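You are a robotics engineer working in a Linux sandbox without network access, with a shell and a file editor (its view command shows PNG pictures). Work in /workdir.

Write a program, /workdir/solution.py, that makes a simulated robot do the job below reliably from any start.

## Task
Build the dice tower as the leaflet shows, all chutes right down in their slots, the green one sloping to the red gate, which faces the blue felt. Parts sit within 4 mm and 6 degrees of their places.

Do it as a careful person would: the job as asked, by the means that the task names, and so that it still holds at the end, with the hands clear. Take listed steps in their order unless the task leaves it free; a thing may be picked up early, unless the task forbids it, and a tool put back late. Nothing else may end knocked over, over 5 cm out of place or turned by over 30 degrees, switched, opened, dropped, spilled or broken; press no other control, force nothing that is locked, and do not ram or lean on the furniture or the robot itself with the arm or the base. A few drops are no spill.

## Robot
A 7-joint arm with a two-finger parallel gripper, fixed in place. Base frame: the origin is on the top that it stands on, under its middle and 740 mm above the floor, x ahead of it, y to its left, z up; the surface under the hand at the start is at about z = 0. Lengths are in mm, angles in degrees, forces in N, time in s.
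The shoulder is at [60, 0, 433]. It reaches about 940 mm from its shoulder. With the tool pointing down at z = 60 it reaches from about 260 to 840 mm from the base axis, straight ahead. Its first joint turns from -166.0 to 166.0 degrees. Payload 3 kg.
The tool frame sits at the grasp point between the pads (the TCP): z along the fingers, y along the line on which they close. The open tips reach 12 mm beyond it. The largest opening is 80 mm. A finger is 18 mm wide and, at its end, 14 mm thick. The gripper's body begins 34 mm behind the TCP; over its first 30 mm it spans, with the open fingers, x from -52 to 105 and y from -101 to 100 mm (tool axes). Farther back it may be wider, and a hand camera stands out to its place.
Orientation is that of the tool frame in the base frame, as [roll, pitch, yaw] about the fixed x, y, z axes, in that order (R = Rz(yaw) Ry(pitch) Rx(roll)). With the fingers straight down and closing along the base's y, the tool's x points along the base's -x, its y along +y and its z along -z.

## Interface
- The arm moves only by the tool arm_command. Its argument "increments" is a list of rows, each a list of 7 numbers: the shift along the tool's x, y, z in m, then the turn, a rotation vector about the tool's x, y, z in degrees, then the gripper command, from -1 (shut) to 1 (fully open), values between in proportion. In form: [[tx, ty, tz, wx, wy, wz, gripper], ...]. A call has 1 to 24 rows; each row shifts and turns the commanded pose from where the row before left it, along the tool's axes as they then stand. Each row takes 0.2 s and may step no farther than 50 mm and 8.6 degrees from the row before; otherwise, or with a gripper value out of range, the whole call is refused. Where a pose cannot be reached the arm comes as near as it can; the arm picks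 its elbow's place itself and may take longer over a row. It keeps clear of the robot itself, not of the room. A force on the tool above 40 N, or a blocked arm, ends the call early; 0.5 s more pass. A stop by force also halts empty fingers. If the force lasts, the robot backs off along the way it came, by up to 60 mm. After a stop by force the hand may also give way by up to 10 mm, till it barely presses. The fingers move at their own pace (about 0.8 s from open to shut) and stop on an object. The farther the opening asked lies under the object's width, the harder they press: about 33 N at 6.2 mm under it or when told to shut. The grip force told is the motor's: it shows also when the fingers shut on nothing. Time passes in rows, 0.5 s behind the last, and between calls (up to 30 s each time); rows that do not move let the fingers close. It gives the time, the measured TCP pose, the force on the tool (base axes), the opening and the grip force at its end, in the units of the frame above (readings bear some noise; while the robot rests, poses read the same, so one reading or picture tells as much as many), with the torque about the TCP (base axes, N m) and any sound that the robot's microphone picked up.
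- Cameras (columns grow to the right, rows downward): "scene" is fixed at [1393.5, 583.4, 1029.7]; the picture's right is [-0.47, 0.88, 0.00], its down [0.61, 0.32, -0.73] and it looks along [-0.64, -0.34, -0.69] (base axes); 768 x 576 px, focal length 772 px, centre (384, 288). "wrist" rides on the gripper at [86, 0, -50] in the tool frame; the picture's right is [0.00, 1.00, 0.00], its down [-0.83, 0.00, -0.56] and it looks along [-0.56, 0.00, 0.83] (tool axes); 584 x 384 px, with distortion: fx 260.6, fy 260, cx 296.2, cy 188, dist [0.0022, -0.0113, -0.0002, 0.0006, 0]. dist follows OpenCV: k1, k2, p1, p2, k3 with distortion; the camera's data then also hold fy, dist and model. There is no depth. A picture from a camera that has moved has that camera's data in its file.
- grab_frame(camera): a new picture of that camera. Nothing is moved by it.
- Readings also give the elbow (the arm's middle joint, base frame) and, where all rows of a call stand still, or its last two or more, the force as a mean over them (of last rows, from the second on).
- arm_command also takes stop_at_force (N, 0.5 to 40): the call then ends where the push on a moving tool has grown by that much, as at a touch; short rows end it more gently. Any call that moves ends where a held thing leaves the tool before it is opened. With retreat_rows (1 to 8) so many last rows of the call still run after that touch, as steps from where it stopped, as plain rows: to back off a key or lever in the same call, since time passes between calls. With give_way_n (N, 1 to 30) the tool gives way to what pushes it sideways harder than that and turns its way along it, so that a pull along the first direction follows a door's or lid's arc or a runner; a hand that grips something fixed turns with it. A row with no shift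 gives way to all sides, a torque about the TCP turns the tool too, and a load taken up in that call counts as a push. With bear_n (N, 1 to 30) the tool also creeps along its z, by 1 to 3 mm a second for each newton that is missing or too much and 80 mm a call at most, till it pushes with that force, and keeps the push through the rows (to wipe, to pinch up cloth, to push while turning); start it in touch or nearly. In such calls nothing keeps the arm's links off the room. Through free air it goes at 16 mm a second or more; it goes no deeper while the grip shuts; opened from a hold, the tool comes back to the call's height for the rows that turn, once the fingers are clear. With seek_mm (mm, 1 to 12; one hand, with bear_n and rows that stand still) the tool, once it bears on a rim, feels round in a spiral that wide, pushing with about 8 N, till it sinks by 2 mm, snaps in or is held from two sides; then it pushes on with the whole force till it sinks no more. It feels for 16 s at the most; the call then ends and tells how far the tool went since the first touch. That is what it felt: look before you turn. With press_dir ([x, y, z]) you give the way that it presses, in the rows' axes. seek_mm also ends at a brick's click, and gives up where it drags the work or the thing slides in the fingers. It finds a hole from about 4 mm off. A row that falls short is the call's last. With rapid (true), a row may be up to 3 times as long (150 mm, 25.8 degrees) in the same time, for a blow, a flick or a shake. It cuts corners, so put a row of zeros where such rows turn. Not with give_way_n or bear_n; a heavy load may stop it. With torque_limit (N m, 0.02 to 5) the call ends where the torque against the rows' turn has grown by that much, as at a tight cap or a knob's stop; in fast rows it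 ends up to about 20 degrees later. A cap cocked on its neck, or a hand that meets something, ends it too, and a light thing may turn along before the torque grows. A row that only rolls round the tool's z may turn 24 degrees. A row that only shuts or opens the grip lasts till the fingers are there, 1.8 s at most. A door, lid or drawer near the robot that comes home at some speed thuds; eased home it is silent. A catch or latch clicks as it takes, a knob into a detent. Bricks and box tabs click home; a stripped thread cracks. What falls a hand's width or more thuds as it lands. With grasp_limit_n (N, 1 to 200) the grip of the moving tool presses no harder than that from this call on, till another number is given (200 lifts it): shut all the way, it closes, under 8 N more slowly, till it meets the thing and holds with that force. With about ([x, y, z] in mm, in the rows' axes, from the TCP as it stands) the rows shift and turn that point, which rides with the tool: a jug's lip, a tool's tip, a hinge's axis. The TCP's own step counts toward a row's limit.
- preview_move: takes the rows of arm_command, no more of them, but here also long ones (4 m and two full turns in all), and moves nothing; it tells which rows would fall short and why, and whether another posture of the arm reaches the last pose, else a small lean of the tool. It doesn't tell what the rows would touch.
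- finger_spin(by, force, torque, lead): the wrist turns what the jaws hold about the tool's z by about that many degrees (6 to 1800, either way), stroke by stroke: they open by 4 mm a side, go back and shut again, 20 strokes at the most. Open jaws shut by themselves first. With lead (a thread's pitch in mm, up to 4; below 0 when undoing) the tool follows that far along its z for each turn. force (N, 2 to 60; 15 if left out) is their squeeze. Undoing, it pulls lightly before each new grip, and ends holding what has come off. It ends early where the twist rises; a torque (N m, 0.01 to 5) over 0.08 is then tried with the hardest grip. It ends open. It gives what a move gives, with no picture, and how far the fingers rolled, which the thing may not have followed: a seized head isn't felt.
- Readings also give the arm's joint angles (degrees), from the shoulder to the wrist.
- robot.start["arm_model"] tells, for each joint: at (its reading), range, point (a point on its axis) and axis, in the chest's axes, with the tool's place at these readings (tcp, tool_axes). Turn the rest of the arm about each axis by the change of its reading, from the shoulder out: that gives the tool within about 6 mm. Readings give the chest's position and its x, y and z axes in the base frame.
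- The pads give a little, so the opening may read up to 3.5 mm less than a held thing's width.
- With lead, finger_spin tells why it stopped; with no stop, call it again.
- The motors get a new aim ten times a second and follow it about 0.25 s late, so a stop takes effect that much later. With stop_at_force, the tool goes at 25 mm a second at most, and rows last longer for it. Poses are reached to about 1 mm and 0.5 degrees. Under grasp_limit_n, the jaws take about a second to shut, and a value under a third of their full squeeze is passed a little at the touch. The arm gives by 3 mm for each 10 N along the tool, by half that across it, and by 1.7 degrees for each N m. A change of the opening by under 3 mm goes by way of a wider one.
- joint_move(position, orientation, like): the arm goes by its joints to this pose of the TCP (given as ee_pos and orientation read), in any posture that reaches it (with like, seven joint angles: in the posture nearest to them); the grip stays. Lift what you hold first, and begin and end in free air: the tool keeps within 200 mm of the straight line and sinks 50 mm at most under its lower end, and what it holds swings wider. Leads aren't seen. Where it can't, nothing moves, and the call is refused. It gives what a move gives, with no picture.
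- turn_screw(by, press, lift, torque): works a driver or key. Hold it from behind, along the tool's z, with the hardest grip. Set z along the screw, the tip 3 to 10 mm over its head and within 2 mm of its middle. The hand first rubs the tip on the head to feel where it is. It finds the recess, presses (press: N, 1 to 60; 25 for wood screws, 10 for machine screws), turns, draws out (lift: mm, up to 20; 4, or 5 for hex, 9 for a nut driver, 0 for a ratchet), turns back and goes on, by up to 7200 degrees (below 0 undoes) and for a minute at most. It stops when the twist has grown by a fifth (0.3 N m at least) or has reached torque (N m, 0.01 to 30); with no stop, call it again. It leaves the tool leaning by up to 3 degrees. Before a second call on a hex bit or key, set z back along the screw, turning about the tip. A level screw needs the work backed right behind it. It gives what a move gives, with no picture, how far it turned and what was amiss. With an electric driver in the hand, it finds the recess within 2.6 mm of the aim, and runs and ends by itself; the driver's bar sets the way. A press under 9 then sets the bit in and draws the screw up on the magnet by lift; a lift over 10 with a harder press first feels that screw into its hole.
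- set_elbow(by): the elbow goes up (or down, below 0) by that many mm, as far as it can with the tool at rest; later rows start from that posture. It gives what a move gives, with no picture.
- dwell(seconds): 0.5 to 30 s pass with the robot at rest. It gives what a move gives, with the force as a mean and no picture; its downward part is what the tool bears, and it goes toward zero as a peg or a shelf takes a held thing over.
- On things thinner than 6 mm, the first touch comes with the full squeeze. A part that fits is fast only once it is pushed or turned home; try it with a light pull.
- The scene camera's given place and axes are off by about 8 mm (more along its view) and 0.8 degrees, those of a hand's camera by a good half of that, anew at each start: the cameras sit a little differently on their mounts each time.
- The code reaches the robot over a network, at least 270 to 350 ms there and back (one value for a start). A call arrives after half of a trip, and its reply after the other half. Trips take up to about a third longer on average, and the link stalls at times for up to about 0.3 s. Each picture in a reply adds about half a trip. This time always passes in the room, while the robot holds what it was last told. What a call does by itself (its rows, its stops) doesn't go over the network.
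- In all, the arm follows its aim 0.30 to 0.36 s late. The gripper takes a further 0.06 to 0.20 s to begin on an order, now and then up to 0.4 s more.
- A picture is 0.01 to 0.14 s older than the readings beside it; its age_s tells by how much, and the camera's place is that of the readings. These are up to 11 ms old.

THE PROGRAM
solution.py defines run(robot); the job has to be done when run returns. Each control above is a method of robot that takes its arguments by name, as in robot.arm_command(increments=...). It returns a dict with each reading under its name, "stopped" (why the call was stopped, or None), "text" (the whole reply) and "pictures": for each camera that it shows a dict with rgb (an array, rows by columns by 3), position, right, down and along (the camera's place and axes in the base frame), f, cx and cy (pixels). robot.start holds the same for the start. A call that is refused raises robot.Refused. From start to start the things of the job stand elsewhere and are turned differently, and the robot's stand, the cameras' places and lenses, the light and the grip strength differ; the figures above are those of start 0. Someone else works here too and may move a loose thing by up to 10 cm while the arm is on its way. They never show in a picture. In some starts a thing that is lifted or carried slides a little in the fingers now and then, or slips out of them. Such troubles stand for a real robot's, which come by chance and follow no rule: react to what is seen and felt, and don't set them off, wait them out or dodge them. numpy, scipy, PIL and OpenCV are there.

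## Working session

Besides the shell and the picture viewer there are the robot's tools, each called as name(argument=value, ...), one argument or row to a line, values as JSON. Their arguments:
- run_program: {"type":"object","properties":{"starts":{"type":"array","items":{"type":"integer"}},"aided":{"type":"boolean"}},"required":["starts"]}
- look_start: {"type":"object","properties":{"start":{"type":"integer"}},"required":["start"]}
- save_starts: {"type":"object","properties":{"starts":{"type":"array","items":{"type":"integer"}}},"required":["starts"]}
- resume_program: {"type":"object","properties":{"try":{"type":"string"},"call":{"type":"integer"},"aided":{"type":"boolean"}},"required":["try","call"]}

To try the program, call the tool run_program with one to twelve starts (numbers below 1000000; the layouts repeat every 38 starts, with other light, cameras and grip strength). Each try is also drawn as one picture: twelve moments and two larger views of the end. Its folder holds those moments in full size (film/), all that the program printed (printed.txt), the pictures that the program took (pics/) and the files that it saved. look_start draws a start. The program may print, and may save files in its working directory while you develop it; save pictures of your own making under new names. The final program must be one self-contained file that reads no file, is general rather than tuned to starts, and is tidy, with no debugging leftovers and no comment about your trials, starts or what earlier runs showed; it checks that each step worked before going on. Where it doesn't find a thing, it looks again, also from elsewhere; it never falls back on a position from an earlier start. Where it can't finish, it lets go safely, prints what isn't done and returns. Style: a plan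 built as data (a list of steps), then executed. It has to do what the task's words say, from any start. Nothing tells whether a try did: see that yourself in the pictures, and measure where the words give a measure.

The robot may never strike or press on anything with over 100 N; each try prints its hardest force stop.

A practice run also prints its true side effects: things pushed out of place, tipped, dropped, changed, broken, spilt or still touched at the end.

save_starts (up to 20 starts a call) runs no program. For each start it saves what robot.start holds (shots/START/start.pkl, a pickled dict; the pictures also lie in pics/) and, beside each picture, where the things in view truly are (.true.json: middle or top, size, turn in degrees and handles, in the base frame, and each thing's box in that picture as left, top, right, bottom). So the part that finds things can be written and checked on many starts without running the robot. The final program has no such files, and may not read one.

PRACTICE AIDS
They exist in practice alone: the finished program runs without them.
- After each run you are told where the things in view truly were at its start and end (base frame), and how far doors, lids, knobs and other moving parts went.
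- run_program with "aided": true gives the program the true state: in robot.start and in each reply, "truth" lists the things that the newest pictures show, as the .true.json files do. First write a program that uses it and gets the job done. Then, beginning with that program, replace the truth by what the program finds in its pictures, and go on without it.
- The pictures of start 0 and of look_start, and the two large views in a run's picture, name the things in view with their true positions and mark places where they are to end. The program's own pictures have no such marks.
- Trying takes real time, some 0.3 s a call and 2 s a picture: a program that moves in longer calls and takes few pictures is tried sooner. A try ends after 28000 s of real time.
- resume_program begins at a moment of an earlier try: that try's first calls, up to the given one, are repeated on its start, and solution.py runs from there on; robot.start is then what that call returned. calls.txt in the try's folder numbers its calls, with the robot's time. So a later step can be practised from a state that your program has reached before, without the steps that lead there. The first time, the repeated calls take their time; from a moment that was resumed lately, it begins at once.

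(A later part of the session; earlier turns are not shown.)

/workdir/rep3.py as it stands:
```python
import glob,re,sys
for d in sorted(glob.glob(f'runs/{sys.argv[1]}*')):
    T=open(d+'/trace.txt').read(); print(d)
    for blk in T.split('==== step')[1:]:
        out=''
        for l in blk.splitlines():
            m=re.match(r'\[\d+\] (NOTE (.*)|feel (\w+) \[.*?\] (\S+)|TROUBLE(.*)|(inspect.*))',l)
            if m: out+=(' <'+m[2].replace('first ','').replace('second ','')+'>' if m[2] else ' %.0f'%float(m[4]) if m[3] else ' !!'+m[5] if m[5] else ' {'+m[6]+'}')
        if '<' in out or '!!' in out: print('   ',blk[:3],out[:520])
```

```bash
cd /workdir && cat src/g_* && cat ed.py && cat dev.py
```

```text
# ------------------------------------------------------------------- knowing the work place

SHAPES = {"base": BASE, "leaflet": LEAFLET, "chute tray": CHUTE_TRAY, "wall tray": WALL_TRAY, "crown": CROWN,
          "first side wall": SIDE_WALL, "second side wall": SIDE_WALL, "green chute": LONG_CHUTE,
          "first yellow chute": SHORT_CHUTE, "second yellow chute": SHORT_CHUTE,
          "red wall": RED_WALL, "blue wall": BLUE_WALL}
# The tray that a plate comes on, and its slot in that tray's rack.
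RACKS = {"first side wall": ("chute tray", -55, -65), "second side wall": ("chute tray", -55, 5),
         "green chute": ("chute tray", 55, 75), "first yellow chute": ("chute tray", 55, 5),
         "second yellow chute": ("chute tray", 55, -65),
         "red wall": ("wall tray", -55, -65), "blue wall": ("wall tray", -55, 5)}
TRAYS = ("chute tray", "wall tray")
RACK_TOPS = (("chute tray", -55, -30), ("chute tray", 55, 40), ("chute tray", 55, -30), ("wall tray", -55, -30))
PAINT = {SIDE_WALL: "sand", LONG_CHUTE: "green", SHORT_CHUTE: "yellow", RED_WALL: "red", BLUE_WALL: "blue", CROWN: "stone"}
FLOOR = grid(span(2000, 81), -205 * 1.2 ** np.arange(14), 0)       # past the table's front edge, in the table's frame
DOWN = ry(180)
RAISED = (-15, 0, 115, 0, 105, 0)          # joints 2 to 7 with the hand high and the elbow over the shoulder
# Sets of views, each a choice of turns from the outward direction, of elevations and of distances.
WIDE_VIEWS = [((0, 25, -25), (75, 62, 50, 40), (400, 470, 340)), ((90, -90, 60, -60, 120, -120), (60, 50, 40), (400, 470, 340))]
CLOSE_VIEWS = [((0, 25, -25), (85, 72, 55, 40), (200, 250, 310)), ((80, 110, 50), (55, 65, 42), (200, 250, 310)),
               ((-80, -110, -50), (55, 65, 42), (200, 250, 310))]


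def up(mm):
    return shift(0, 0, mm)


def viewpoint(target, azimuth, elevation, distance):
    """The tool pose from which the wrist camera looks at a point."""
    return shift(*target) @ rz(azimuth) @ ry(90 + elevation) @ rz(90) @ up(-distance) @ inv(MOUNT)


def outward(point, *turns):
    """Compass directions, counted from the one that leads from the shoulder to a point."""
    return [heading(point - SHOULDER) + turn for turn in turns]


def lying(shape):
    """The ways in which a part can lie on the table, with its top toward x."""
    return [ry(90) @ rz(turn) for turn in ((90, -90, 0, 180) if shape is CROWN else (90, -90))]


def stances_of(shape):
    """All the ways in which a part is likely to come to rest."""
    return lying(shape) + [np.eye(4), DOWN] * (shape is CROWN)


def covering_balls(shape, pose):
    radius = max(10.0, shape.half.min())
    axes = [middle + span(max(half - radius / 2, 0), int(np.ceil(half / radius)))
            if half > radius else middle for middle, half in zip(shape.middle, shape.half)]
    centres = apply(pose, grid(*axes))
    return np.c_[centres, np.full(len(centres), radius)]


class Room:
    """Keeps track of where the things are, looks at them, and moves the arm between them."""

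    def __init__(self, robot):
        self.hand = Hand(robot)
        self.things = {name: Thing(name, shape) for name, shape in SHAPES.items()}
        self.correction = {"wrist": np.eye(4), "scene": np.eye(4)}
        self.white = {}
        self.margin = 25.0
        self.limits = []
        self.racked = set(RACKS)
        self.slots = {}         # the rack slots that plates were taken from
        self.built = []

    # ---- what is where

    @property
    def tower(self):
        return self.things["base"].pose @ TOWER

    def known(self, without=()):
        return [thing for thing in self.things.values() if thing.pose is not None and thing.name not in without]

    def table_frame(self):
        """From the kit's row on the table: x leads from tray to tray, y toward the leaflet (a mirrored frame will do)."""
        first, second, leaflet = (self.things[name].pose[:3, 3] for name in (*TRAYS, "leaflet"))
        along = unit(second - first)
        back = unit(leaflet - first - along * ((leaflet - first) @ along))
        return frame(np.array([along, back, Z]).T, first)

    def inland(self, points):
        """How far points are inside the front and the ends of the kit's row; beyond those the table may end."""
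        table = inv(self.table_frame())
        x, y, _ = apply(table, points).T
        return np.min([y + 130, x + 220, apply(table, self.things[TRAYS[1]].pose[:3, 3])[0] + 220 - x], 0)

    def fence(self):
        """Boxes behind the leaflet and past both trays: the arm stays over the table, for walls may stand there."""
        table = self.table_frame()
        leaflet, tray = (apply(inv(table), self.things[name].pose[:3, 3]) for name in ("leaflet", TRAYS[1]))
        return [(table @ shift(x, y), np.full(3, 2000.0))
                for x, y in ((0, leaflet[1] + 2230), (-2400, 0), (tray[0] + 2400, 0))]

    def boxes(self, without=()):
        out = list(self.limits)
        for thing in self.known(without):
            if thing.shape is LEAFLET:
                out.append((thing.pose @ BOARD @ shift(0, 60, 153), np.array([210, 60, 154]) + self.margin + 3))
            elif thing.name in TRAYS:
                out.append((thing.pose @ up(6), np.array([125, 130, 7]) + self.margin))
                out.append((thing.pose @ shift(-55, -30, 13), np.array([35, 50, 13]) + self.margin))
            elif not thing.held:
                out.append(thing.box(self.margin))
        return out

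    def in_hand(self):
        return next((thing for thing in self.known() if thing.held), None)

    def load(self):
        part = self.in_hand()
        return np.r_[finger_balls(self.hand.opening), covering_balls(part.shape, part.pose) if part else NO_LOAD]

    def set_pose(self, name, pose):
        """Notes a thing's new place, and that of all that stands in it."""
        thing = self.things[name]
        for part, (tray, x, y) in RACKS.items():
            if tray == name and part in self.racked:
                self.things[part].pose = pose @ shift(x, y, TRAY_FLOOR)
        if name == "base":
            for part in self.built:
                self.things[part].pose = pose @ inv(thing.pose) @ self.things[part].pose
        thing.pose = pose

    def solid(self, points, without):
        """Which of some points lie in the table or in a thing on it."""
        return np.any([points[:, 2] <= 0] + [thing.shape.contains(apply(inv(thing.pose), points))
                                             for thing in self.known(without)], 0)

    def is_clear(self, points, without):
        return not self.solid(points, [without]).any()

    def ground(self, point):
        """The height of the table under a point, or of the tray, rack or base that stands there."""
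        heights = np.array([TRAY_FLOOR, 13.3, 20, 26, 27.5])
        return heights[self.solid(point * [1, 1, 0] + np.outer(heights - 0.2, Z), [*RACKS, "crown"])].max(initial=0)

    # ---- moving and looking

    def carrying_risk(self, points):
        """Grows where it is unwise to carry things: toward the table's front edge, and high up."""
        return 7 * ramp(-apply(inv(self.table_frame()), points)[..., 1], -20, 150) ** 2 + 8 * ramp(points[..., 2], 280, 600)

    def go(self, q):
        for margin in (30.0, 15.0, 4.0):
            way = route(self.hand.q, q, self.boxes(), self.load(), margin, self.in_hand() and self.carrying_risk)
            if way:
                for posture in way:
                    self.hand.hop(posture)
                self.hand.rest()
                return
        raise OutOfReach("no free way for the arm")

    def picture(self, camera="wrist", data=None):
        data = data or self.hand.order("grab_frame", camera=camera)["pictures"][camera]
        return Picture(data, self.correction[camera], self.hand.q, self.hand.opening, camera == "wrist",
                       self.white.get(camera))

    def look(self, target, azimuths, elevations, distances, thing=None):
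        """Takes a wrist picture of a point from the handiest of the given views; earlier ones are preferred."""
        boxes, load, best, posture = self.boxes(), self.load(), -np.inf, None
        views = [(0.01 * i + 0.06 * j + 0.12 * k, viewpoint(target, azimuth, elevation, distance))
                 for (i, azimuth), (j, elevation), (k, distance)
                 in itertools.product(enumerate(azimuths), enumerate(elevations), enumerate(distances))]
        for cost, pose in sorted(views, key=lambda view: view[0]):
            if worth(1.0) - cost < best:
                break
            cost += max(0, 1 - room_at([pose], boxes, load) / 22)
            value, _, q = best_posture([[pose]], boxes, self.hand.q, load, step=7.0)
            if thing is not None and value - cost > best:
                cost += 1.5 * self.hidden_share(thing, (pose @ MOUNT)[:3, 3])
            if value - cost > best:
                best, posture = value - cost, q
        if posture is None:
            raise OutOfReach("no place to look from")
        self.go(posture)
        return self.picture()

    def hidden_share(self, thing, eye):
        points = apply(thing.pose, thing.shape.points[::7])
        hidden = np.zeros(len(points), bool)
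        for other in self.known([thing.name]):
            if not other.held:
                hidden |= other.shape.hides(apply(inv(other.pose), eye), apply(inv(other.pose), points))
        return hidden.mean()

    def measure(self, name, pictures, doubt, enough, pivot=(0, 0, 0)):
        """Refines a thing's place by its edges, if they are found well enough; tells whether they were."""
        thing = self.things[name]
        found = Thing(name, thing.shape, thing.pose, thing.held)
        result = fit(pictures, found, self.known([name]), doubt, pivot)
        if result.quality >= enough:
            self.set_pose(name, found.pose)
        return result.quality >= enough

    def confirm_base(self, picture):
        """Tells whether a picture shows the base near its place; a small change counts only in part."""
        before = self.things["base"].pose
        if not self.measure("base", [picture], (1.5, 1.5, 0, 0, 0, 0.7), 0.45, TOWER[:3, 3]):
            return False
        distance, angle = gap(before @ TOWER, self.tower)
        if distance < 2.3 and angle < 1.5:
            self.set_pose("base", before)
            self.measure("base", [picture], (0.15, 0.15, 0, 0, 0, 0.12), 0.0, TOWER[:3, 3])
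        return True

    # ---- finding the kit

    def mask_leaflet(self, pictures):
        """Keeps the leaflet's drawings from being taken for the parts that they show."""
        pose = self.things["leaflet"].pose
        for picture in pictures if pose is not None else ():
            picture.block(apply(pose, on_board(span(210, 9), span(153, 7) + 153)))

    def survey(self):
        """Finds the large things in the scene camera's pictures, with the arm raised out of their way."""
        hand, start = self.hand, self.hand.robot.start["pictures"]["scene"]
        pictures = [self.picture("scene", start)]
        self.white["scene"] = pictures[0].white
        eye, along = pictures[0].pose[:3, 3], pictures[0].pose[:3, 2]
        middle = eye - along * eye[2] / along[2]
        area = middle + grid(span(480, 17), span(480, 17), (0, 160))

        def in_view(q):
            view = Picture(start, np.eye(4), q, 80, False, self.white["scene"])
            return view.free[view.index(view.project(area))].mean()

        hand.move(up(max(0, 440 - hand.aim[2, 3])) @ hand.aim)
        wanted = ["leaflet", "base", *TRAYS]
        raised = sorted((np.r_[azimuth, RAISED] for azimuth in outward(middle, 0, 30, -30)), key=in_view, reverse=True)
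        for q, enough in zip(raised, (0.75, 0.7, 0.58)):
            hand.hop(q)
            hand.rest()
            pictures.append(self.picture("scene"))
            for name in list(wanted):
                pose, quality = SIGNS[name].spot(pictures, middle, 700)
                trace("spot", name, quality)
                if quality > enough:
                    self.set_pose(name, pose)
                    wanted.remove(name)
                self.mask_leaflet(pictures)
            if not wanted:
                self.limits = self.fence()
                return
        raise Trouble("cannot find the " + " and the ".join(wanted))

    def overview(self, point, turns=(0, 45, -45, 90, -90)):
        picture = self.look(point, outward(point, *turns), (75, 62, 50), (400, 470, 340))
        self.white.setdefault("wrist", picture.white)
        return picture

    def locate(self, name):
        """Finds a thing near its last known place from above, and measures it roughly."""
        thing = self.things[name]
        centre = apply(thing.pose, thing.shape.middle)
        pictures = []
        for turns in ((0, 45, -45, 90, -90), (70, 110, 140), (-70, -110, -140)):
            pictures.append(self.overview(centre, turns))
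            if name != "leaflet":
                self.mask_leaflet(pictures[-1:])
            pose, quality = SIGNS[name].spot(pictures, centre, 200, step=7.0)
            trace("spot", name, quality)
            if quality > 0.55:
                found = Thing(name, thing.shape, pose)
                if fit(pictures, found, [], (5, 5, 0, 0, 0, 2.5)).quality > 0.45 or quality > 0.72:
                    self.set_pose(name, found.pose)
                    return pictures
        raise Trouble(f"cannot find the {name}")

    def spot_crown(self, picture, around, radius):
        self.mask_leaflet([picture])
        pose, quality = SIGNS["crown"].spot([picture], around, radius, (TRAY_FLOOR, 0), step=7.0)
        trace("spot crown", quality)
        if quality < 0.8:
            return False
        pose, _ = SIGNS["crown"].spot([picture], pose[:3, 3], 50, (self.ground(pose[:3, 3]),), step=4.0)
        self.things["crown"].pose = pose
        return self.measure("crown", [picture], (3, 3, 0, 0, 0, 3), 0.3)

    def calibrate_camera(self):
        """Measures the wrist camera's mount on the base, then finds all things again with that camera."""
        base = self.things["base"]
        self.correction["wrist"][:] = np.eye(4)
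        overviews = self.locate("base")
        target = apply(base.pose, (-25, 0, 28))
        pictures = [self.look(target, outward(target, *turns), elevations, (165, 200, 240))
                    for turns, elevations in (((0, 20, -20), (85, 75)), ((80, 100, 60), (60, 70)),
                                              ((-80, -100, -60), (60, 70)), ((0, 25, -25), (42, 50)))]
        quality = calibrate(pictures, base, self.correction["wrist"])
        trace("calibrate", quality, untwist(self.correction["wrist"]))
        if min(quality) < 0.35:
            raise Trouble("the pictures of the base do not agree")
        self.locate("leaflet")
        overviews = self.locate("wall tray") + overviews + self.locate("chute tray")
        any(self.spot_crown(picture, self.things["wall tray"].pose[:3, 3], 420) for picture in overviews)
        self.margin, self.limits = 2.0, self.fence()


    # ---- finding a part that has gone astray

    def views_of(self, point, views):
        """Takes such of some views of a point as the arm can reach."""
        pictures = []
        for turns, elevations, distances in views:
            with contextlib.suppress(OutOfReach):
                pictures.append(self.look(point, outward(point, *turns), elevations, distances))
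        return pictures

    def seek_in(self, part, pictures, around, radius, enough):
        """The rough pose in which two or more pictures show a part's colour and outline, or None."""
        if len(pictures) < 2:
            return None
        twins = [other.box(6) for other in self.known([part.name]) if other.shape is part.shape]
        alike = [apply(pose, grid(*(span(size, 5) for size in half))) for pose, half in twins]
        if part.shape is BLUE_WALL:
            alike.append(apply(self.things["base"].pose, np.c_[FELT, np.full(4, TRAY_FLOOR)]))
        if part.shape is CROWN:
            alike.append(apply(self.table_frame(), FLOOR))
        searched = [copy.copy(picture) for picture in pictures]
        for picture in searched:
            picture.free = picture.free.copy()
            for points in alike:
                picture.block(points)
        self.mask_leaflet(searched)
        pose, quality = silhouette(part.shape, PAINT[part.shape]).seek(searched, around, radius,
                                                                      lying(part.shape) + [np.eye(4), DOWN])
        trace("seek", part.name, quality, pose is not None and apply(pose, part.shape.middle))
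        return pose if quality > enough else None

    def inspect(self, part, point):
        """Measures from close by how a part lies near a point; returns the pictures, or None if it is not there.

        Its edges are tried where it was left, in a slot that it may have dropped back into, and where its colour shows.
        """
        middle, pictures = part.shape.middle, self.views_of(point, CLOSE_VIEWS)
        poses, enough, part.pose = [part.pose] * (part.pose is not None), 0.6, None
        if part.name in self.slots and np.linalg.norm(apply(self.slots[part.name], middle) - point) < 40:
            poses.append(self.slots[part.name])
        rough = self.seek_in(part, pictures, point, 90, 0.72)
        if rough is not None:
            turned = [rough @ shift(*middle) @ turn @ shift(*-middle) for turn in (rx(0), rx(180), ry(180), rz(180))]
            poses += [pose for pose in turned if part.shape is CROWN or pose[2, 2] > -0.97]
            enough = 0.52 if part.shape is CROWN else 0.6
        if not poses or len(pictures) < 2:
            return None
        pose, quality = best_fit(pictures, part, poses, self.known(), ([4] * 6, [2] * 6, [1] * 6), middle)
        trace("inspect", quality, apply(pose, middle), pose[2, :3])
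        if quality < enough:
            return None
        part.pose = pose
        return pictures

    def seek(self, part, last_seen):
        """Finds a part wherever and however it lies: round the place where it was last seen, then all over the table."""
        pictures = None if part.pose is None else self.inspect(part, apply(part.pose, part.shape.middle))
        for place in [last_seen] + [self.things[name].pose[:3, 3] for name in ("base", *TRAYS, "leaflet")]:
            if not pictures:
                rough = self.seek_in(part, self.views_of(place * [1, 1, 0], WIDE_VIEWS), place, 320, 0.6)
                if rough is not None and box_clearance(np.r_[apply(rough, part.shape.middle), 0][None, None], STAND)[0] > 0:
                    pictures = self.inspect(part, apply(rough, part.shape.middle))
        if not pictures:
            raise Trouble(f"cannot find the {part.name}")
        for tray in TRAYS:
            self.measure(tray, pictures, (2.5, 2.5, 0, 0, 0, 0.8), 0.6)
        return pictures

def sub(f,a,b):
    import glob; f=glob.glob(f'/workdir/src/{f}_*.py')[0]
    s=open(f).read(); assert s.count(a)==1,(f,a,s.count(a)); open(f,'w').write(s.replace(a,b))
def btw(f,a,b,new):
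    import glob; f=glob.glob(f'/workdir/src/{f}_*.py')[0]
    s=open(f).read(); assert s.count(a)==1,(f,a,s.count(a)); i=s.index(a); j=s.index(b,i) if b else len(s); open(f,'w').write(s[:i]+new+s[j:])
"""dev.py [last step] [run folder, step to resume]"""
import sys,glob,base64,pickle,os
src=''.join(open(f).read() for f in sorted(glob.glob('/workdir/src/[a-z]_*.py')))
open('/workdir/k.py','w').write(src+'\ndef trace(*a): pass\n')
last=int(sys.argv[1]) if len(sys.argv)>1 else 99
tail=open('/workdir/dev_tail.py').read()+f'\n_LAST={last}\n'
if len(sys.argv)>3:
    d=glob.glob(f'/workdir/runs/{sys.argv[2]}*')[0]; raw=open(f'{d}/ck{sys.argv[3]}.pkl','rb').read()
    if len(sys.argv)>4:
        import re
        ck=pickle.loads(raw); x=pickle.load(open(f'{d}/p{int(sys.argv[4]):03d}.pkl','rb'))
        ck['calls']=int(re.search(r'\[(\d+)\] pic %s '%sys.argv[4],open(d+'/trace.txt').read())[1]); ck['pics']=int(sys.argv[4]); ck['aim']=x['pose']; ck['jaws']=-1. if x['opening']<13 else x['opening']/40-1
        for n,(pose,held) in x['things'].items():
            if held: ck['d'].setdefault('slots',{})[n]=ck['things'][n]['pose']; ck['d']['racked'].discard(n)
            ck['things'][n].update(pose=pose,held=held)
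        if 'CALL' in os.environ: ck['calls']=int(os.environ['CALL']); ck['aim']=None
        raw=pickle.dumps(ck)
    tail+=f'_RESUME=pickle.loads(base64.b64decode({base64.b64encode(raw)!r}))\n'
    if int(d.split('/')[-1][:3])<=15 and int(sys.argv[3])>=5: tail+='_OFF=1\n'
    print('resume',d,'call',pickle.loads(raw)['calls'])
else: tail+='_RESUME=None\n'
tail+=f'_PATCH={os.environ.get("PATCH","")!r}\n'
tail+=f'_DROP={os.environ.get("DROP",0)}\n'
tail+=f'_SWING={os.environ.get("SWING",0)}\n'
open('/workdir/solution.py','w').write(src+tail)
compile(src+tail,'s','exec')
```

```bash
cd /workdir && cat src/i_*
```

```text
# ------------------------------------------------------------------------------ handling parts


class Handler(Room):
    """Takes parts and sets them down."""

    def __init__(self, robot):
        super().__init__(robot)
        self.way_out = []
        self.tried = []         # the grips taken so far, each with the part's name
        self.astray = {}        # the parts that do not stand ready, each with the place where it was last seen

    def leave(self):
        """Backs out of a narrow place the way that the hand came."""
        way, self.way_out = self.way_out, []
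        if way:
            self.hand.move(*way, mm=8)

    def unrack(self, part):
        if part.name in self.racked:
            self.racked.remove(part.name)
            self.slots[part.name] = part.pose

    def site(self, fitting):
        return self.tower if fitting.in_tower else np.eye(4)

    def paths(self, fitting, grip, site=None):
        """For each seat, the tool's path from free air to where it lets go."""
        site = self.site(fitting) if site is None else site
        return [[site @ shift(*offset) @ seat @ grip for offset in fitting.approach]
                + [site @ seat @ up(fitting.let_go) @ grip] for seat in fitting.seats]

    def placings(self, part, fitting, grip, width):
        """For each seat that a grip can serve: its index, and the postures before it as usable_postures gives them."""
        if fitting.grips:
            boxes, fingers = self.boxes([part.name, *self.built]), finger_balls(14)
        else:
            boxes, fingers = self.boxes([part.name]), NO_LOAD
        for index, path in enumerate(self.paths(fitting, grip)):
            if room_at(path, boxes, fingers) < 0:
                continue
            if not fitting.grips:
                path.append(path[-1] @ up(-HOVER))
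                if not all(self.is_clear(finger_points(width + 2, leg) + 2.7 * Z, part.name) for leg in zip(path, path[1:])):
                    continue
            yield index, *usable_postures(path, boxes, fingers, step=5.0)

    def bring(self, part, fitting):
        """Carries the held part to the handiest seat's approach; returns that seat's index."""
        hand = self.hand
        options = [(worth(ease) - strain - np.linalg.norm(q - hand.q) / 900, index, q)
                   for index, *ways in self.placings(part, fitting, inv(part.pose), hand.opening)
                   for q, ease, strain in zip(*ways)]
        if not options:
            raise OutOfReach(f"the place for the {part.name} is out of reach")
        _, index, q = max(options, key=lambda option: option[0])
        self.go(q)
        return index

    # ---- taking

    def approaches(self, part, pose, grip):
        """The postures from which a grip can be taken on a part at a pose, as usable_postures gives them."""
        path, opening = [pose @ grip.hover, pose @ grip.pose], jaws_for(grip)
        boxes, is_astray = self.boxes([part.name]), part.name in self.astray
        fingers = finger_balls(opening)[4 if is_astray else 2:]
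        if room_at(path, boxes, fingers) < 0 or not self.is_clear(finger_points(opening + 1, path) + 2.7 * Z, part.name):
            return np.zeros((0, 7)), np.zeros(0), np.zeros(0)
        return usable_postures(path + [up(HOVER) @ path[1]] * is_astray, boxes, fingers)

    def choose_grip(self, part, grips, fitting):
        """The grip, and the posture before it, that suit both picking and placing and keep the carry short; or None."""
        best, choice = -np.inf, None
        for grip in grips:
            cost = grip.cost + 0.2 * sum(name == part.name and sum(gap(pose, grip.pose)) < 14 for name, pose in self.tried)
            if worth(1.0) - cost < best:
                continue
            picks, pick_ease, pick_strain = self.approaches(part, part.pose, grip)
            if not len(picks) or worth(pick_ease.max()) - cost < best:
                continue
            for _, places, place_ease, place_strain in self.placings(part, fitting, grip.pose, grip.width):
                value = (worth(np.minimum(pick_ease[:, None], place_ease)) - cost - (pick_strain[:, None] + place_strain) / 2
                         - np.linalg.norm(picks[:, None] - places, axis=2) / 900
                         - np.linalg.norm(picks - self.hand.q, axis=1)[:, None] / 4000).max(1, initial=-np.inf)
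                if value.max() > best:
                    best, choice = value.max(), (grip, picks[value.argmax()])
                if best > worth(pick_ease.max()) - cost - 0.15:
                    break
        trace("grip", part.name, choice and untwist(choice[0].pose @ DOWN), choice and choice[0].width, best, choice and choice[1])
        return choice

    def take(self, part, grip, q, pictures):
        """Grips a part and lifts it; a last picture on the way refines what the given ones have shown."""
        hand = self.hand
        self.tried.append((part.name, grip.pose))
        self.go(q)
        hand.set_jaws(jaws_for(grip))
        pictures = [*pictures, self.picture()]
        doubt = [0.5] * 6 if part.name in self.astray else (0.7, 0.7, 0.1, 0.2, 0.1, 0.5)
        if not (self.measure(part.name, pictures[-1:], doubt, 0.4) and self.measure(part.name, pictures, doubt, 0.4)):
            raise Trouble(f"the {part.name} has moved")
        hover, at = part.pose @ grip.hover, part.pose @ grip.pose
        self.way_out = [hover]
        hand.move(between(hover, at, 0.42), mm=10)
        if not hand.feel(at, force=5, mm=1.5 if part.name in self.astray else 3):
            hand.settle()
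        elif hand.pose[2, 3] < at[2, 3] + (6 if part.name in self.astray else 3.5):
            trace("touched", (hand.pose - at)[:3, 3])
            hand.move(up(0.5) @ hand.aim)
        else:
            raise Trouble(f"the fingers met something at the {part.name}")
        if grip.width > 20:
            hand.shut_gently()
        else:
            hand.set_jaws(0)
        trace("closed", hand.opening)
        if abs(hand.opening - grip.width) > 2.5 + grip.width / 30:
            hand.set_jaws(jaws_for(grip))
            raise Trouble(f"the fingers missed the {part.name}")
        slip = untwist(inv(self.picture().tool) @ at)
        trace("in hand", slip)
        self.unrack(part)
        part.pose, part.held = twist(slip * [1, 0, 1, 0, 1, 0]) @ inv(grip.pose), True
        self.way_out = [up(HOVER + 10) @ hand.aim]
        if hand.feel(up(22) @ hand.aim, force=15, mm=4):
            raise Trouble(f"the {part.name} is stuck")
        self.leave()
        self.check_hold(part, self.picture())

    def check_hold(self, part, picture):
        """Makes sure that a part is still held, and measures how it lies in the fingers unless it is seen edge-on."""
        if self.hand.opening < 2:
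            raise Trouble(f"the {part.name} has slipped out")
        tool = inv(part.pose)
        if self.hand.opening < 8 or self.measure(part.name, [picture], (1, 1, 1, 0.5, 0.5, 0.5), 0.6, tool[:3, 3]):
            return
        sagged = [shift(*picture.tool[2, :3] * -sag) @ part.pose for sag in range(-12, 22, 4)]
        swung = [ry(angle) @ part.pose for angle in span(40, 10)]
        doubt = np.r_[1.5, 1.5, 1.5, 1 + 2 * np.abs(tool[:3, 1])]
        for poses, doubts in ((sagged, [doubt]), (swung, [2 * doubt, doubt])):
            pose, quality = best_fit([picture], part, poses, [], doubts, tool[:3, 3])
            if quality > 0.53:
                part.pose = pose
                return

    # ---- setting down

    def hand_error(self, part, picture):
        """How far the held part is from where the hand was told to have it."""
        return apply(picture.tool, part.pose[:3, 3]) - apply(self.hand.aim, part.pose[:3, 3])

    def has_swung(self, part, views):
        """Looks at the held wall from some tool poses; tells whether it has swung in the fingers, and notes how far."""
        pictures = []
        for view in views:
            self.hand.move(view, mm=6)
            pictures.append(self.picture())
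        pose = swing_of(pictures, part)
        trace("NOTE swing", untwist(pose @ inv(part.pose))[4])
        if gap(pose, part.pose)[1] < 1.2:
            return False
        part.pose = pose
        return True

    def feel_in(self, part, fitting, place, error):
        """Slides the held part into its place; where it catches, backs off and tries again a little to the side.

        It may hang lower in the fingers than it was taken: a stop well inside the mouth counts as the seat,
        and beside an upright slot a touch on the ledge tells a catch from a seat that is met very early.
        """
        hand, mouth = self.hand, fitting.mouth

        def tool(offset, height):
            return shift(*-error) @ place @ shift(*offset) @ up(height) @ inv(part.pose)

        def height_now():
            return (inv(place) @ hand.pose @ part.pose)[2, 3]

        centre = offset = np.zeros(3)
        ledge = Y * np.copysign(8, (place - self.tower)[:3, 3] @ place[:3, 1])
        lowest, caught, tries, way = np.inf, np.inf, iter(()), [tool(offset, height_now() - 1.5)]
        for count in range(MOST_PROBES):
            force, mm = (min(fitting.force, 5), 0.9) if count else (fitting.force, 1.2)
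            hand.feel(*way, tool(offset, fitting.let_go or -6), force=force, mm=mm)
            height = height_now()
            trace("feel", bool(hand.stopped), offset[:2], height, untwist(inv(place) @ hand.pose @ part.pose))
            if height < -4:
                raise Catch(f"there is nothing under the {part.name}")
            if height < min(mouth, caught) - 3:
                return
            way = [tool(offset, height + 4)]
            if part.shape is not CROWN and place[2, 2] > 0.9 and count % 12 == 0:
                hand.move(tool(offset, height + 25), tool(ledge, height + 25), mm=6)
                hand.feel(tool(ledge, mouth - 5), force=4, mm=1.4)
                sag = height_now() - mouth
                trace("NOTE ledge", sag)
                part.pose, height = part.pose @ up(-sag), height - sag
                way = [tool(ledge, max(height, mouth) + 4)]
                if height < mouth - 3:
                    way.append(tool(offset, mouth + 4))
                    continue
                if part.name in WALLS and (count or abs(sag) > 2):
                    way = []
                    if self.has_swung(part, [tool(ledge, mouth + 10), tool(offset, mouth + 25)]):
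                        offset, lowest = np.zeros(3), np.inf
                        way = [tool(offset, mouth + 20)]
                        continue
            if height < lowest - 4:
                lowest, centre, tries = height, offset, iter(fitting.play[int(height < mouth + 12)])
            step = next(tries, None)
            if step is None:
                break
            offset, caught = centre + step, height
            way.append(tool(offset, height + 4))
        part.pose = part.pose @ up(max(0, mouth - height))
        raise Catch(f"the {part.name} does not go in")

    def release(self, part, place, way_out):
        self.hand.set_jaws(self.hand.opening + 10)
        part.pose, part.held = place, False
        self.way_out = [way_out]

    def laid(self, part, spot, yaw, stance, margin):
        """The pose of a part that rests with its middle over a spot, and points just over the ground under and round it."""
        half = np.abs(stance[:3, :3]) @ part.shape.half
        ground = shift(*spot[:2], self.ground(spot)) @ rz(yaw)
        area = apply(ground, grid(*(span(size + margin, int(size / 2) + 8) for size in half[:2]), 2))
        return ground @ up(half[2]) @ stance @ shift(*-part.shape.middle), area

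    def free_places(self, part, stances):
        """Poses in which a part would rest on a clear and level spot, the handiest first; each with its stance's index."""
        table, boxes = self.table_frame(), self.boxes([part.name, *TRAYS]) + STAND
        length = apply(inv(table), self.things[TRAYS[1]].pose[:3, 3])[0]
        spots = [apply(self.things[tray].pose, (x, y, 0)) for tray, x, y in RACK_TOPS]
        spots += list(apply(table, grid(np.arange(-90, length + 91, 45), np.arange(-90, 181, 45), 0)))
        for spot in sorted(spots, key=lambda spot: abs(np.hypot(*(spot - SHOULDER)[:2]) - 470)):
            if any(self.ground(beside) != self.ground(spot) for beside in spot + grid((-15, 15), (-15, 15), 0)):
                continue
            for (index, stance), turn in itertools.product(enumerate(stances), range(0, 360, 45)):
                pose, area = self.laid(part, spot, heading(SHOULDER - spot) + turn, stance, 12)
                if (self.inland(area).min() > 0 and self.is_clear(area, part.name)
                        and box_clearance(np.pad(area, ((0, 0), (0, 1)))[None], boxes)[0] > 0):
                    yield index, pose

    def resting(self, part, stances, next_grips=None):
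        """A fitting for free places; given a list of next grips for each stance, those where one is easy to take."""
        seats = (pose for index, pose in self.free_places(part, stances) if next_grips is None
                 or any(self.approaches(part, pose, grip)[1].max(initial=0) > 0.4 for grip in next_grips[index]))
        seats = [up(FINGER_ROOM * (pose[2, 2] < 0.9)) @ pose for pose in itertools.islice(seats, 40)]
        return Fitting(part.name, seats, (), [Z * HOVER, Z * 14], 3)

    def parkings(self, part):
        """Fittings for the empty slots that a plate can stand in: those of its rack, for a side wall also the base's."""
        rack = [slot for name, slot in self.slots.items() if RACKS[name][:2] == RACKS.get(part.name, ())[:2]]
        groups = [(rack, 17.6 if part.name in SIDE_WALLS + END_WALLS else 11.6)]
        if part.shape is SIDE_WALL:
            groups += [([self.tower @ rz(side) @ shift(0, WALL_OFFSET) for side in sides], TAB) for sides in ((0, 180), (90, 270))]
        for slots, depth in groups:
            seats = [slot @ rz(turn) for slot in slots for turn in (0, 180)
                     if all(gap(slot, self.things[name].pose)[0] > 10 for name in self.built)]
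            yield Fitting(part.name, seats, (), [Z * (depth + 38), Z * (depth + 8)], 4, False, depth, WALL_PLAY)

    def berths(self, part):
        """Fittings for the places where a part may be set down, the best first.

        If it cannot be stood up, it is laid down so that it can be from there; at last it is laid down anyhow.
        """
        fitting, upright = FITTINGS[part.name], list(self.parkings(part))
        if part.name not in WALLS:
            upright.append(self.resting(part, [np.eye(4)], [fitting.grips[:8]]))
        elif part.name in self.astray:
            upright.append(fitting._replace(grips=(), let_go=0.0))
        yield from upright
        righting = [[grip for grip in any_grips(part.shape, stance) if grip.pose[2, 2] < -0.45 and any(
            ease.max(initial=0) > 0.3 for berth in upright for _, _, ease, _ in self.placings(part, berth, grip.pose, grip.width))]
            for stance in lying(part.shape)]
        yield self.resting(part, lying(part.shape), righting)
        yield self.resting(part, stances_of(part.shape))

    def set_down(self, part, berth):
        """Sets the held part down at the handiest seat of a berth."""
        hand = self.hand
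        index = self.bring(part, berth)
        self.check_hold(part, self.picture())
        path, place = self.paths(berth, inv(part.pose))[index], self.site(berth) @ berth.seats[index]
        trace("put down", berth.in_tower, berth.mouth, place[:3, 3], place[2, :3])
        self.way_out = path[-3::-1]
        if hand.feel(*path[:-1], force=5, mm=2.5):
            hand.move(up(4) @ hand.aim)
        if berth.mouth:
            self.feel_in(part, berth, place, self.hand_error(part, self.picture()))
        elif not hand.feel(up(-10 - FINGER_ROOM) @ path[-1], force=berth.force, mm=0.8):
            raise Trouble(f"there is nothing under the {part.name}")
        if place[2, 2] < 0.9:
            place = hand.pose @ part.pose
        self.release(part, place, hand.aim @ up(-HOVER))
        self.astray[part.name] = apply(place, part.shape.middle)
        if place[2, 2] > 0.9:
            del self.astray[part.name]
        if berth.in_tower:
            self.built.append(part.name)

    def put_down(self, part, berths):
        """Sets the held part down at the first of some berths where that works, else right where it is."""
        for berth in berths:
            with contextlib.suppress(OutOfReach, Catch):
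                self.set_down(part, berth)
            self.leave()
            if not part.held:
                return
        self.lower(part)

    def lower(self, part):
        """Lowers the held part till it touches something, and lets go of it there."""
        hand = self.hand
        hand.feel(up(-hand.aim[2, 3]) @ hand.aim, force=4, mm=2)
        self.release(part, hand.pose @ part.pose, hand.aim @ up(-HOVER))
        self.astray[part.name] = apply(part.pose, part.shape.middle)
        self.leave()

    # ---- getting back a part that is astray

    def drags(self, part, stance):
        """The poses to which a part could slide, sinking into a stance where there is room; each with how handy it is."""
        yaw, boxes = heading((part.pose @ inv(stance))[:3, 0]), self.boxes([part.name]) + [COLUMN]
        inland = min(self.inland(apply(part.pose, part.shape.middle)), 15)
        for turn in range(0, 360, 15):
            pose = part.pose
            for length in range(10, 161, 10):
                pose = shift(*10 * rz(turn)[:3, 0]) @ pose
                spot = apply(pose, part.shape.middle)
                if self.inland(spot) < inland - 3 or not self.is_clear(apply(pose, part.shape.points) + 2.7 * Z, part.name):
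                    break
                flat, area = self.laid(part, spot, yaw, stance, 22)
                if self.is_clear(apply(flat, part.shape.points) + 2 * Z, part.name):
                    pose = flat
                headroom = box_clearance(np.r_[spot[:2], 170, 0][None, None], boxes)[0]
                yield (0.3 * ramp(headroom, 0, 140) - 2 * self.solid(area, [part.name]).mean() - self.carrying_risk(spot) / 10
                       - 0.5 * ramp(abs(np.hypot(*(spot - SHOULDER)[:2]) - 470), 80, 400) - abs(length - 40) / 1200), pose

    def choose_drag(self, part):
        """Where to draw a part to, with the tool's path for that and its first posture. Spots that offer a grip come first."""
        stance = max(stances_of(part.shape), key=lambda stance: stance[2, :3] @ part.pose[2, :3])
        grips, points = any_grips(part.shape, stance)[::3], apply(part.pose, part.shape.points)
        goals = [pose for _, pose in sorted(self.drags(part, stance), key=lambda option: -option[0])[:80:2]]
        goals.sort(key=lambda pose: not any(self.approaches(part, pose, grip)[1].max(initial=0) > 0.3 for grip in grips))
        middle = apply(part.pose, part.shape.middle)
        rise = up(points[:, 2].max() - middle[2] + 30)
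        boxes, fingers, options = self.boxes([part.name]), finger_balls(0)[4:], []
        for goal, share, tilt in itertools.product(goals[:8], (0, 0.6), (0, 20, 38, 52)):
            way = apply(goal, part.shape.middle) - middle
            touch = middle + share * (points[(points @ way).argmax()] - middle)
            turns = [rz(yaw) @ ry(side * tilt) @ DOWN for yaw in range(0, 360, 20) for side in (1, -1)[:1 + bool(tilt)]]
            starts = [shift(*touch) @ turn @ shift(*-fingertip(turn)) for turn in turns]
            paths = [[rise @ start, start, shift(*way) @ start] for start in starts]
            _, index, q = best_posture(paths, boxes, self.hand.q, fingers, 8.0)
            if q is not None:
                options.append((rate(q[None], paths[index], boxes, fingers)[0], goal, paths[index], q))
                trace("drag", middle, way, tilt, share, options[-1][0])
                if options[-1][0] > 0.5:
                    break
        if not options:
            raise OutOfReach(f"there is no grip on the {part.name} as it lies")
        return max(options, key=lambda option: option[0])[1:]

    def drag(self, part):
        """Draws a part that cannot be gripped to a handier spot, with the shut fingertips pressing on it."""
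        hand = self.hand
        goal, (over, start, end), q = self.choose_drag(part)
        hand.set_jaws(0)
        self.go(q)
        self.way_out = [over]
        if hand.feel(up(-20) @ start, force=3, mm=2):
            hand.wipe((end - start)[:3, 3] * [1, 1, 0], force=5)
            part.pose, self.way_out = goal, [over @ inv(start) @ hand.aim]
        self.leave()

    def rescue(self, part):
        """Finds a part that is astray and handles it once, so that it stands ready or is a step nearer to that."""
        berths, fitting = self.berths(part), FITTINGS[part.name]
        if not part.held:
            pictures = self.seek(part, self.astray[part.name])
            if part.pose[2, 2] > np.cos(np.radians(5)) and self.choose_grip(part, fitting.grips, fitting):
                del self.astray[part.name]
                return
            grips = [grip for grip in any_grips(part.shape, part.pose) if len(self.approaches(part, part.pose, grip)[0])]
            for berth in berths if grips else ():
                choice = self.choose_grip(part, grips, berth)
                if choice:
                    break
            else:
                self.drag(part)
                return
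            berths = itertools.chain([berth], berths)
            self.take(part, *choice, pictures)
        self.put_down(part, berths)
```

```bash
cd /workdir && python3 rep3.py 045 | head -230; cat dev_tail.py
```

```text
runs/045_start156
     3   <TESTBACK side wall> !! Trouble('test drop') <recover False>
     3   !! Trouble('cannot find the first side wall') <recover True>
     3   <hop refused 3> <hop refused 2> <hop refused 1> <hop refused 0> !! Trouble('cannot find the first side wall') <recover False>
     3   !! Trouble('cannot find the first side wall') <recover True>
     3   !! Trouble('cannot find the first side wall') <recover False>
     3   !! Trouble('cannot find the first side wall') <recover True>
     3   !! Trouble('cannot find the first side wall') <recover True>
runs/045_start157
     3   <TESTSWING side wall 2.00 4.14> 24 <ledge 4.76> <swing 2.00> 1
     4   <TESTSWING side wall -2.54 9.41> 29 <ledge 10.13> <swing -1.75> 1
     9   <TESTBACK red wall> !! Trouble('test drop') <recover False>
     10  <TESTSWING blue wall -0.22 3.67> 13
runs/045_start158
     3   <TESTSWING side wall -1.97 5.33> 24 <ledge 5.52> <swing -1.25> 1
     4   <TESTSWING side wall -0.68 5.33> 6
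     9   <TESTSWING red wall 5.81 5.16> 24 <ledge 6.81> 17 !! Trouble('the red wall is gone from its place') <recover False>
     10  <TESTSWING blue wall -4.36 6.86> 26 <ledge 8.37> <swing -4.00> 11
runs/045_start159
     3   <TESTSWING side wall -2.16 4.53> 25 <ledge 5.13> <swing 0.50> 19 19 19 19 19 19 19 19 19 19 19 19 <ledge 0.30> <swing -0.75> 20 19 4
     4   <TESTSWING side wall 4.70 4.64> 24 <ledge 5.39> <swing 4.00> 19 20 1
     9   <TESTSWING red wall 2.25 8.11> 27 <ledge 9.18> <swing 3.00> 19 1
     10  <TESTSWING blue wall 5.01 3.73> 23 <ledge 5.56> 17 !! Trouble('the blue wall is gone from its place') <recover False>
     10  {inspect 0.74 [ 323.66 -566.62   49.32] [-0.97 -0.    0.23]} {inspect 0.86 [ 343.   -574.28   43.8 ] [ 0.99  0.   -0.13]} -0 18 <ledge 0.53> 17 14
runs/045_start160
     4   <TESTSWING side wall 2.42 7.95> 27 <ledge 8.48> <swing 2.25> 1
     7   !! Trouble('the arm was stopped (stopped in row 6: the held thing left the tool; the commanded pose is now the measured one)') <recover False>
     9   <TESTSWING red wall -4.60 3.76> 22 <ledge 4.91> <swing -4.25> 1
     10  <TESTSWING blue wall 0.72 9.09> 18 <ledge 9.09> 13
     11  !! Trouble('the crown has moved') <recover False>
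runs/045_start161
     3   <TESTSWING side wall 2.17 4.18> 23 <ledge 4.33> <swing 2.00> 1
     4   <TESTSWING side wall -6.32 6.85> 26 <ledge 7.96> <swing -6.50> 1
     9   <TESTSWING red wall 3.72 8.25> 27 <ledge 9.60> 17 !! Trouble('the red wall is gone from its place') <recover False>
     10  <TESTSWING blue wall 1.07 5.70> 14
runs/045_start162
     3   <TESTSWING side wall -4.73 6.72> 26 <ledge 7.59> <swing -4.75> 1
     4   <TESTSWING side wall 6.02 9.73> 29 <ledge 10.80> <swing 6.00> 1
     6   !! Trouble('the arm was stopped (the held thing left the tool; the commanded pose is now the measured one)') <recover False>
     9   <TESTBACK red wall> !! Trouble('test drop') <recover False>
     10  <TESTSWING blue wall 6.29 5.14> 24 <ledge 6.82> 17 !! Trouble('the blue wall is gone from its place') <recover False>
runs/045_start163
     3   <TESTSWING side wall -1.20 9.29> 29 <ledge 9.79> <swing -1.50> 1
     4   <TESTSWING side wall -4.77 4.49> 24 <ledge 5.55> <swing -5.00> 1
     9   <TESTBACK red wall> !! Trouble('test drop') <recover False>
     10  <TESTSWING blue wall 1.60 6.81> 26 <ledge 7.79> <swing 1.75> 11
     11  !! Trouble('the crown has moved') <recover False>
runs/045_start164
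     3   <TESTSWING side wall 5.87 6.14> 25 <ledge 7.54> <swing 4.50> 20 20 20 20 20 20 21 20 20 1
     4   <TESTSWING side wall 1.15 3.70> 4
     9   <TESTBACK red wall> !! Trouble('test drop') <recover False>
runs/045_start165
     4   <TESTSWING side wall 1.05 4.45> 5
     6   <hop refused 3> -1
     9   <TESTSWING red wall -5.99 8.41> 27 <ledge 10.04> 17 !! Trouble('the red wall is gone from its place') <recover False>
runs/045_start166
     3   <TESTSWING side wall -6.94 6.32> 25 <ledge 7.36> <swing -6.75> 1
     4   <TESTSWING side wall 1.85 8.91> 29 <ledge 9.53> <swing 1.25> 20 20 0
     9   <TESTSWING red wall 1.14 8.75> 29 <ledge 9.02> <swing 1.00> 20 0
     10  <TESTSWING blue wall 0.03 9.16> 19 <ledge 9.36> 11
runs/045_start167
     3   <TESTSWING side wall 0.91 8.35> 9
     4   <TESTSWING side wall 5.05 8.22> <hop refused 3> 27 <ledge 9.22> <swing 4.25> 1
     9   <TESTBACK red wall> !! Trouble('test drop') <recover False>
     10  <TESTSWING blue wall 2.77 8.14> 27 <ledge 9.01> <swing 3.00> 13


# ======== dev wrapper ========
import pickle, base64, os, sys, time as _time, traceback
np.set_printoptions(precision=2, suppress=True, linewidth=250)
_OFF = 0
_S = dict(calls=0, pics=0, fits=0, B=None, t0=_time.time())
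def _fmt(a):
    if isinstance(a, (float, np.floating)): return f"{a:.2f}"
    if isinstance(a, (list, tuple)): return "[" + " ".join(_fmt(x) for x in a) + "]"
    return str(a)
def trace(*a):
    with open("trace.txt", "a") as f: f.write(f"[{_S['calls']}] " + " ".join(_fmt(x) for x in a) + "\n")
class _Count:
    def __init__(s, r): s._r = r; s.start = r.start; s.Refused = r.Refused
    def __getattr__(s, n):
        f = getattr(s._r, n)
        def g(**k):
            _S['calls'] += 1
            if _time.time() - _S['t0'] > 4200: raise RuntimeError('dev time limit')
            try: r = f(**k)
            except s.Refused as e:
                _S['calls'] -= 1
                trace('REFUSED', n, str(e), np.array(_S.get('q', [0])), np.array(k.get('like', [0]))); raise
            _S['q'] = r.get('joint angles', _S.get('q')); _S['text'] = r.get('text')
            if r.get('stopped'): trace('STOP', n, r['stopped'][:60], r.get('ft_force'), r.get('wrist_torque')); open('stops.txt', 'a').write(r['text'] + '\n\n')
            _S['t'] = r.get('time', _S.get('t')); _S['f'] = r.get('ft_force'); _S['tq'] = r.get('wrist_torque')
            if 'truth' in r: _S['truth'] = r['truth']
            if n == 'joint_move': trace('  hop', np.array(r['joint angles']), np.array(r['ee_pos']), r['grip_width'], r['time'])
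            for key in r:
                if 'sound' in key or 'micro' in key or 'heard' in key: trace('SOUND', key, r[key])
            return r
        return g
_pic0 = Room.picture
def _pic(self, camera="wrist", data=None):
    d = data or self.hand.robot.grab_frame(camera=camera)["pictures"][camera]
    p = _pic0(self, camera, d); p.n = _S['pics'] = _S['pics'] + 1
    trace('pic', p.n, camera)
    T = _S.get('truth')
    if T is not None:
        T = T['things'] if isinstance(T, dict) else T
        for t in self.things.values():
            if t.held and T:
                est = apply(t.seen_at(p), t.shape.middle)
                b = min(T, key=lambda e: np.linalg.norm(np.array(e['centre']) - est))
                trace('  TRUTH held', b['name'], 'err(tool)', (np.array(b['centre']) - est) @ self.hand.pose[:3, :3], 'tilt', b['tilt'], 'est', np.degrees(np.arccos(t.seen_at(p)[2, 2])), 'yaw', b['yaw'], 'est', heading(t.seen_at(p)[:3, 0]))
    pickle.dump(dict(data={k: v for k, v in d.items() if k != 'rgb'}, png=cv2.imencode('.png', np.asarray(d['rgb']))[1], camera=camera, q=self.hand.q, opening=self.hand.opening, corr=self.correction[camera].copy(), white=p.white,
                     things={n: (t.pose, t.held) for n, t in self.things.items()}, pose=self.hand.pose, truth=T), open(f"p{p.n:03d}.pkl", "wb"))
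    return p
Room.picture = _pic
_fit0 = fit
def fit(pictures, thing, others, doubt, pivot=(0, 0, 0), **k):
    before = thing.pose
    r = _fit0(pictures, thing, others, doubt, pivot, **k)
    _S['fits'] += 1
    trace('  fit', _S['fits'], thing.name, 'held' if thing.held else '', 'pics', [getattr(p, 'n', 0) for p in pictures], f"q {r.quality:.2f} n {r.count}", r.moved, r.spread)
    with open("fits.pkl", "ab") as f:
        pickle.dump(dict(id=_S['fits'], name=thing.name, held=thing.held, before=before, after=thing.pose, pics=[getattr(p, 'n', 0) for p in pictures], corr=pictures[0].correction.copy(), doubt=doubt, pivot=pivot, others=[(o.name, o.pose, o.held) for o in others if o is not thing]), f)
    return r
def _state(B):
    d = {k: v for k, v in B.__dict__.items() if k not in ('hand', 'things', 'scene_pictures')}
    return dict(d=d, things={n: {k: v for k, v in t.__dict__.items() if k != 'shape'} for n, t in B.things.items()}, aim=B.hand.aim, jaws=B.hand.jaws, calls=_S['calls'], pics=_S['pics'], fits=_S['fits'])
def _wrap(i, step):
    def action(B, *a):
        if _RESUME is not None and i < _RESUME['step'] + _OFF: return
        if _RESUME is not None and not _S.get('loaded'):
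            _S['loaded'] = True
            B.__dict__.update(_RESUME['d'])
            for n, v in _RESUME['things'].items(): B.things[n].__dict__.update(v)
            B.hand.aim, B.hand.jaws = B.hand.pose if _RESUME['aim'] is None else _RESUME['aim'], _RESUME['jaws']
            _S.update(calls=_RESUME['calls'], pics=_RESUME['pics'], fits=_RESUME['fits'])
            if _PATCH: exec(_PATCH)
            if B.in_hand() and B.hand.opening < 2: B.recover(False)
        if i > _LAST: return
        if not os.path.exists(f"ck{i}.pkl"):
            pickle.dump(dict(_state(B), step=i), open(f"ck{i}.pkl", "wb"))
        trace('==== step', i, step.title, 't', _S.get('t'), 'cpu', _time.process_time())
        try: return step.action(B, *a)
        except Exception as e:
            pickle.dump(dict(_state(B), step=i, q=B.hand.q, opening=B.hand.opening), open(f"ckT{_S['calls']}.pkl", "wb"))
            trace('TROUBLE', repr(e) if isinstance(e, Trouble) else traceback.format_exc()); open('stops.txt', 'a').write(str(_S.get('text')) + '\n\n'); raise
    return step._replace(action=action)
PLAN = [_wrap(i, s) for i, s in enumerate(PLAN)]
_run0 = run
_rec0 = Builder.recover
def _rec(self, afresh):
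    trace('NOTE recover', afresh)
    try: _rec0(self, afresh)
    except Trouble as e: trace('TROUBLE in recover', repr(e)); raise
Builder.recover = _rec
_goA = Room.go
def _goB(B, q):
    try: _goA(B, q)
    except OutOfReach:
        _S['noway'] = _S.get('noway', 0) + 1; trace('NOTE no way', _S['noway'], B.hand.q, q); pickle.dump(dict(_state(B), q=B.hand.q, goal=q, opening=B.hand.opening), open(f"noway{_S['noway']}.pkl", "wb")); raise
_go0 = _goB
def _go(B, q):
    part = B.in_hand()
    if _DROP and 'drops' not in _S:
        rng = _S['rng'] = np.random.default_rng(int(abs(B.hand.robot.start['ee_pos'][0]) * 100) + int(abs(B.hand.robot.start['pictures']['scene']['position'][0]) * 100))
        _S['drops'] = list(rng.choice(list(FITTINGS), _DROP, replace=False)) if isinstance(_DROP, int) else list(_DROP)
    if _DROP and part and part.name in _S['drops']:
        _S['drops'].remove(part.name); hand = B.hand; rng = _S['rng']
        way = [hand.q] + (route(hand.q, q, B.boxes(), B.load(), 30.) or route(hand.q, q, B.boxes(), B.load(), 15.))
        u = rng.uniform(0.05, .95) * (len(way) - 1); i = int(u)
        for w in way[1:i + 1]: hand.hop(w)
        hand.hop(way[i] + (way[i + 1] - way[i]) * (u - i))
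        d = unit((tool_pose(way[i + 1]) - hand.aim)[:3, 3] * [1, 1, 0]); hand.jaws = 0.
        hand.follow([shift(*d * k) @ hand.aim for k in (8, 16, 24, 24)]); hand.rest(1.5); hand.set_jaws(0)
        trace('NOTE TESTDROP', part.name, hand.aim[:3, 3]); raise Trouble('test drop')
    _go0(B, q)
Room.go = _go
def run(robot):
    robot = _Count(robot)
    if 'orientation' not in robot.start: robot.start = robot.dwell(seconds=0.5)
    _run0(robot)
_take0 = Handler.take
def _take(B, part, *a):
    _take0(B, part, *a)
    if _SWING and part.name in WALLS and part.name not in _S.setdefault('swung', []):
        _S['swung'].append(part.name)
        rng = np.random.default_rng(int(abs(B.hand.pose[0, 3]) * 10)); mode = rng.random()
        if mode < .7:
            a, s = rng.uniform(-7, 7), rng.uniform(3, 10)
            part.pose = ry(a) @ part.pose @ up(s); trace('NOTE TESTSWING', part.name, -a, s)
        elif not _S.get('back'):
            _S['back'] = True; hand = B.hand; slot = B.slots[part.name]
            hand.move(up(-HOVER + 12) @ hand.aim); hand.feel(up(-12) @ hand.aim, force=4)
            if (hand.pose @ part.pose)[2, 3] < slot[2, 3] + 13:
                hand.set_jaws(20); hand.move(up(70) @ hand.aim); hand.set_jaws(0)
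                trace('NOTE TESTBACK', part.name); raise Trouble('test drop')
            hand.move(up(40) @ hand.aim)
Handler.take = _take
```

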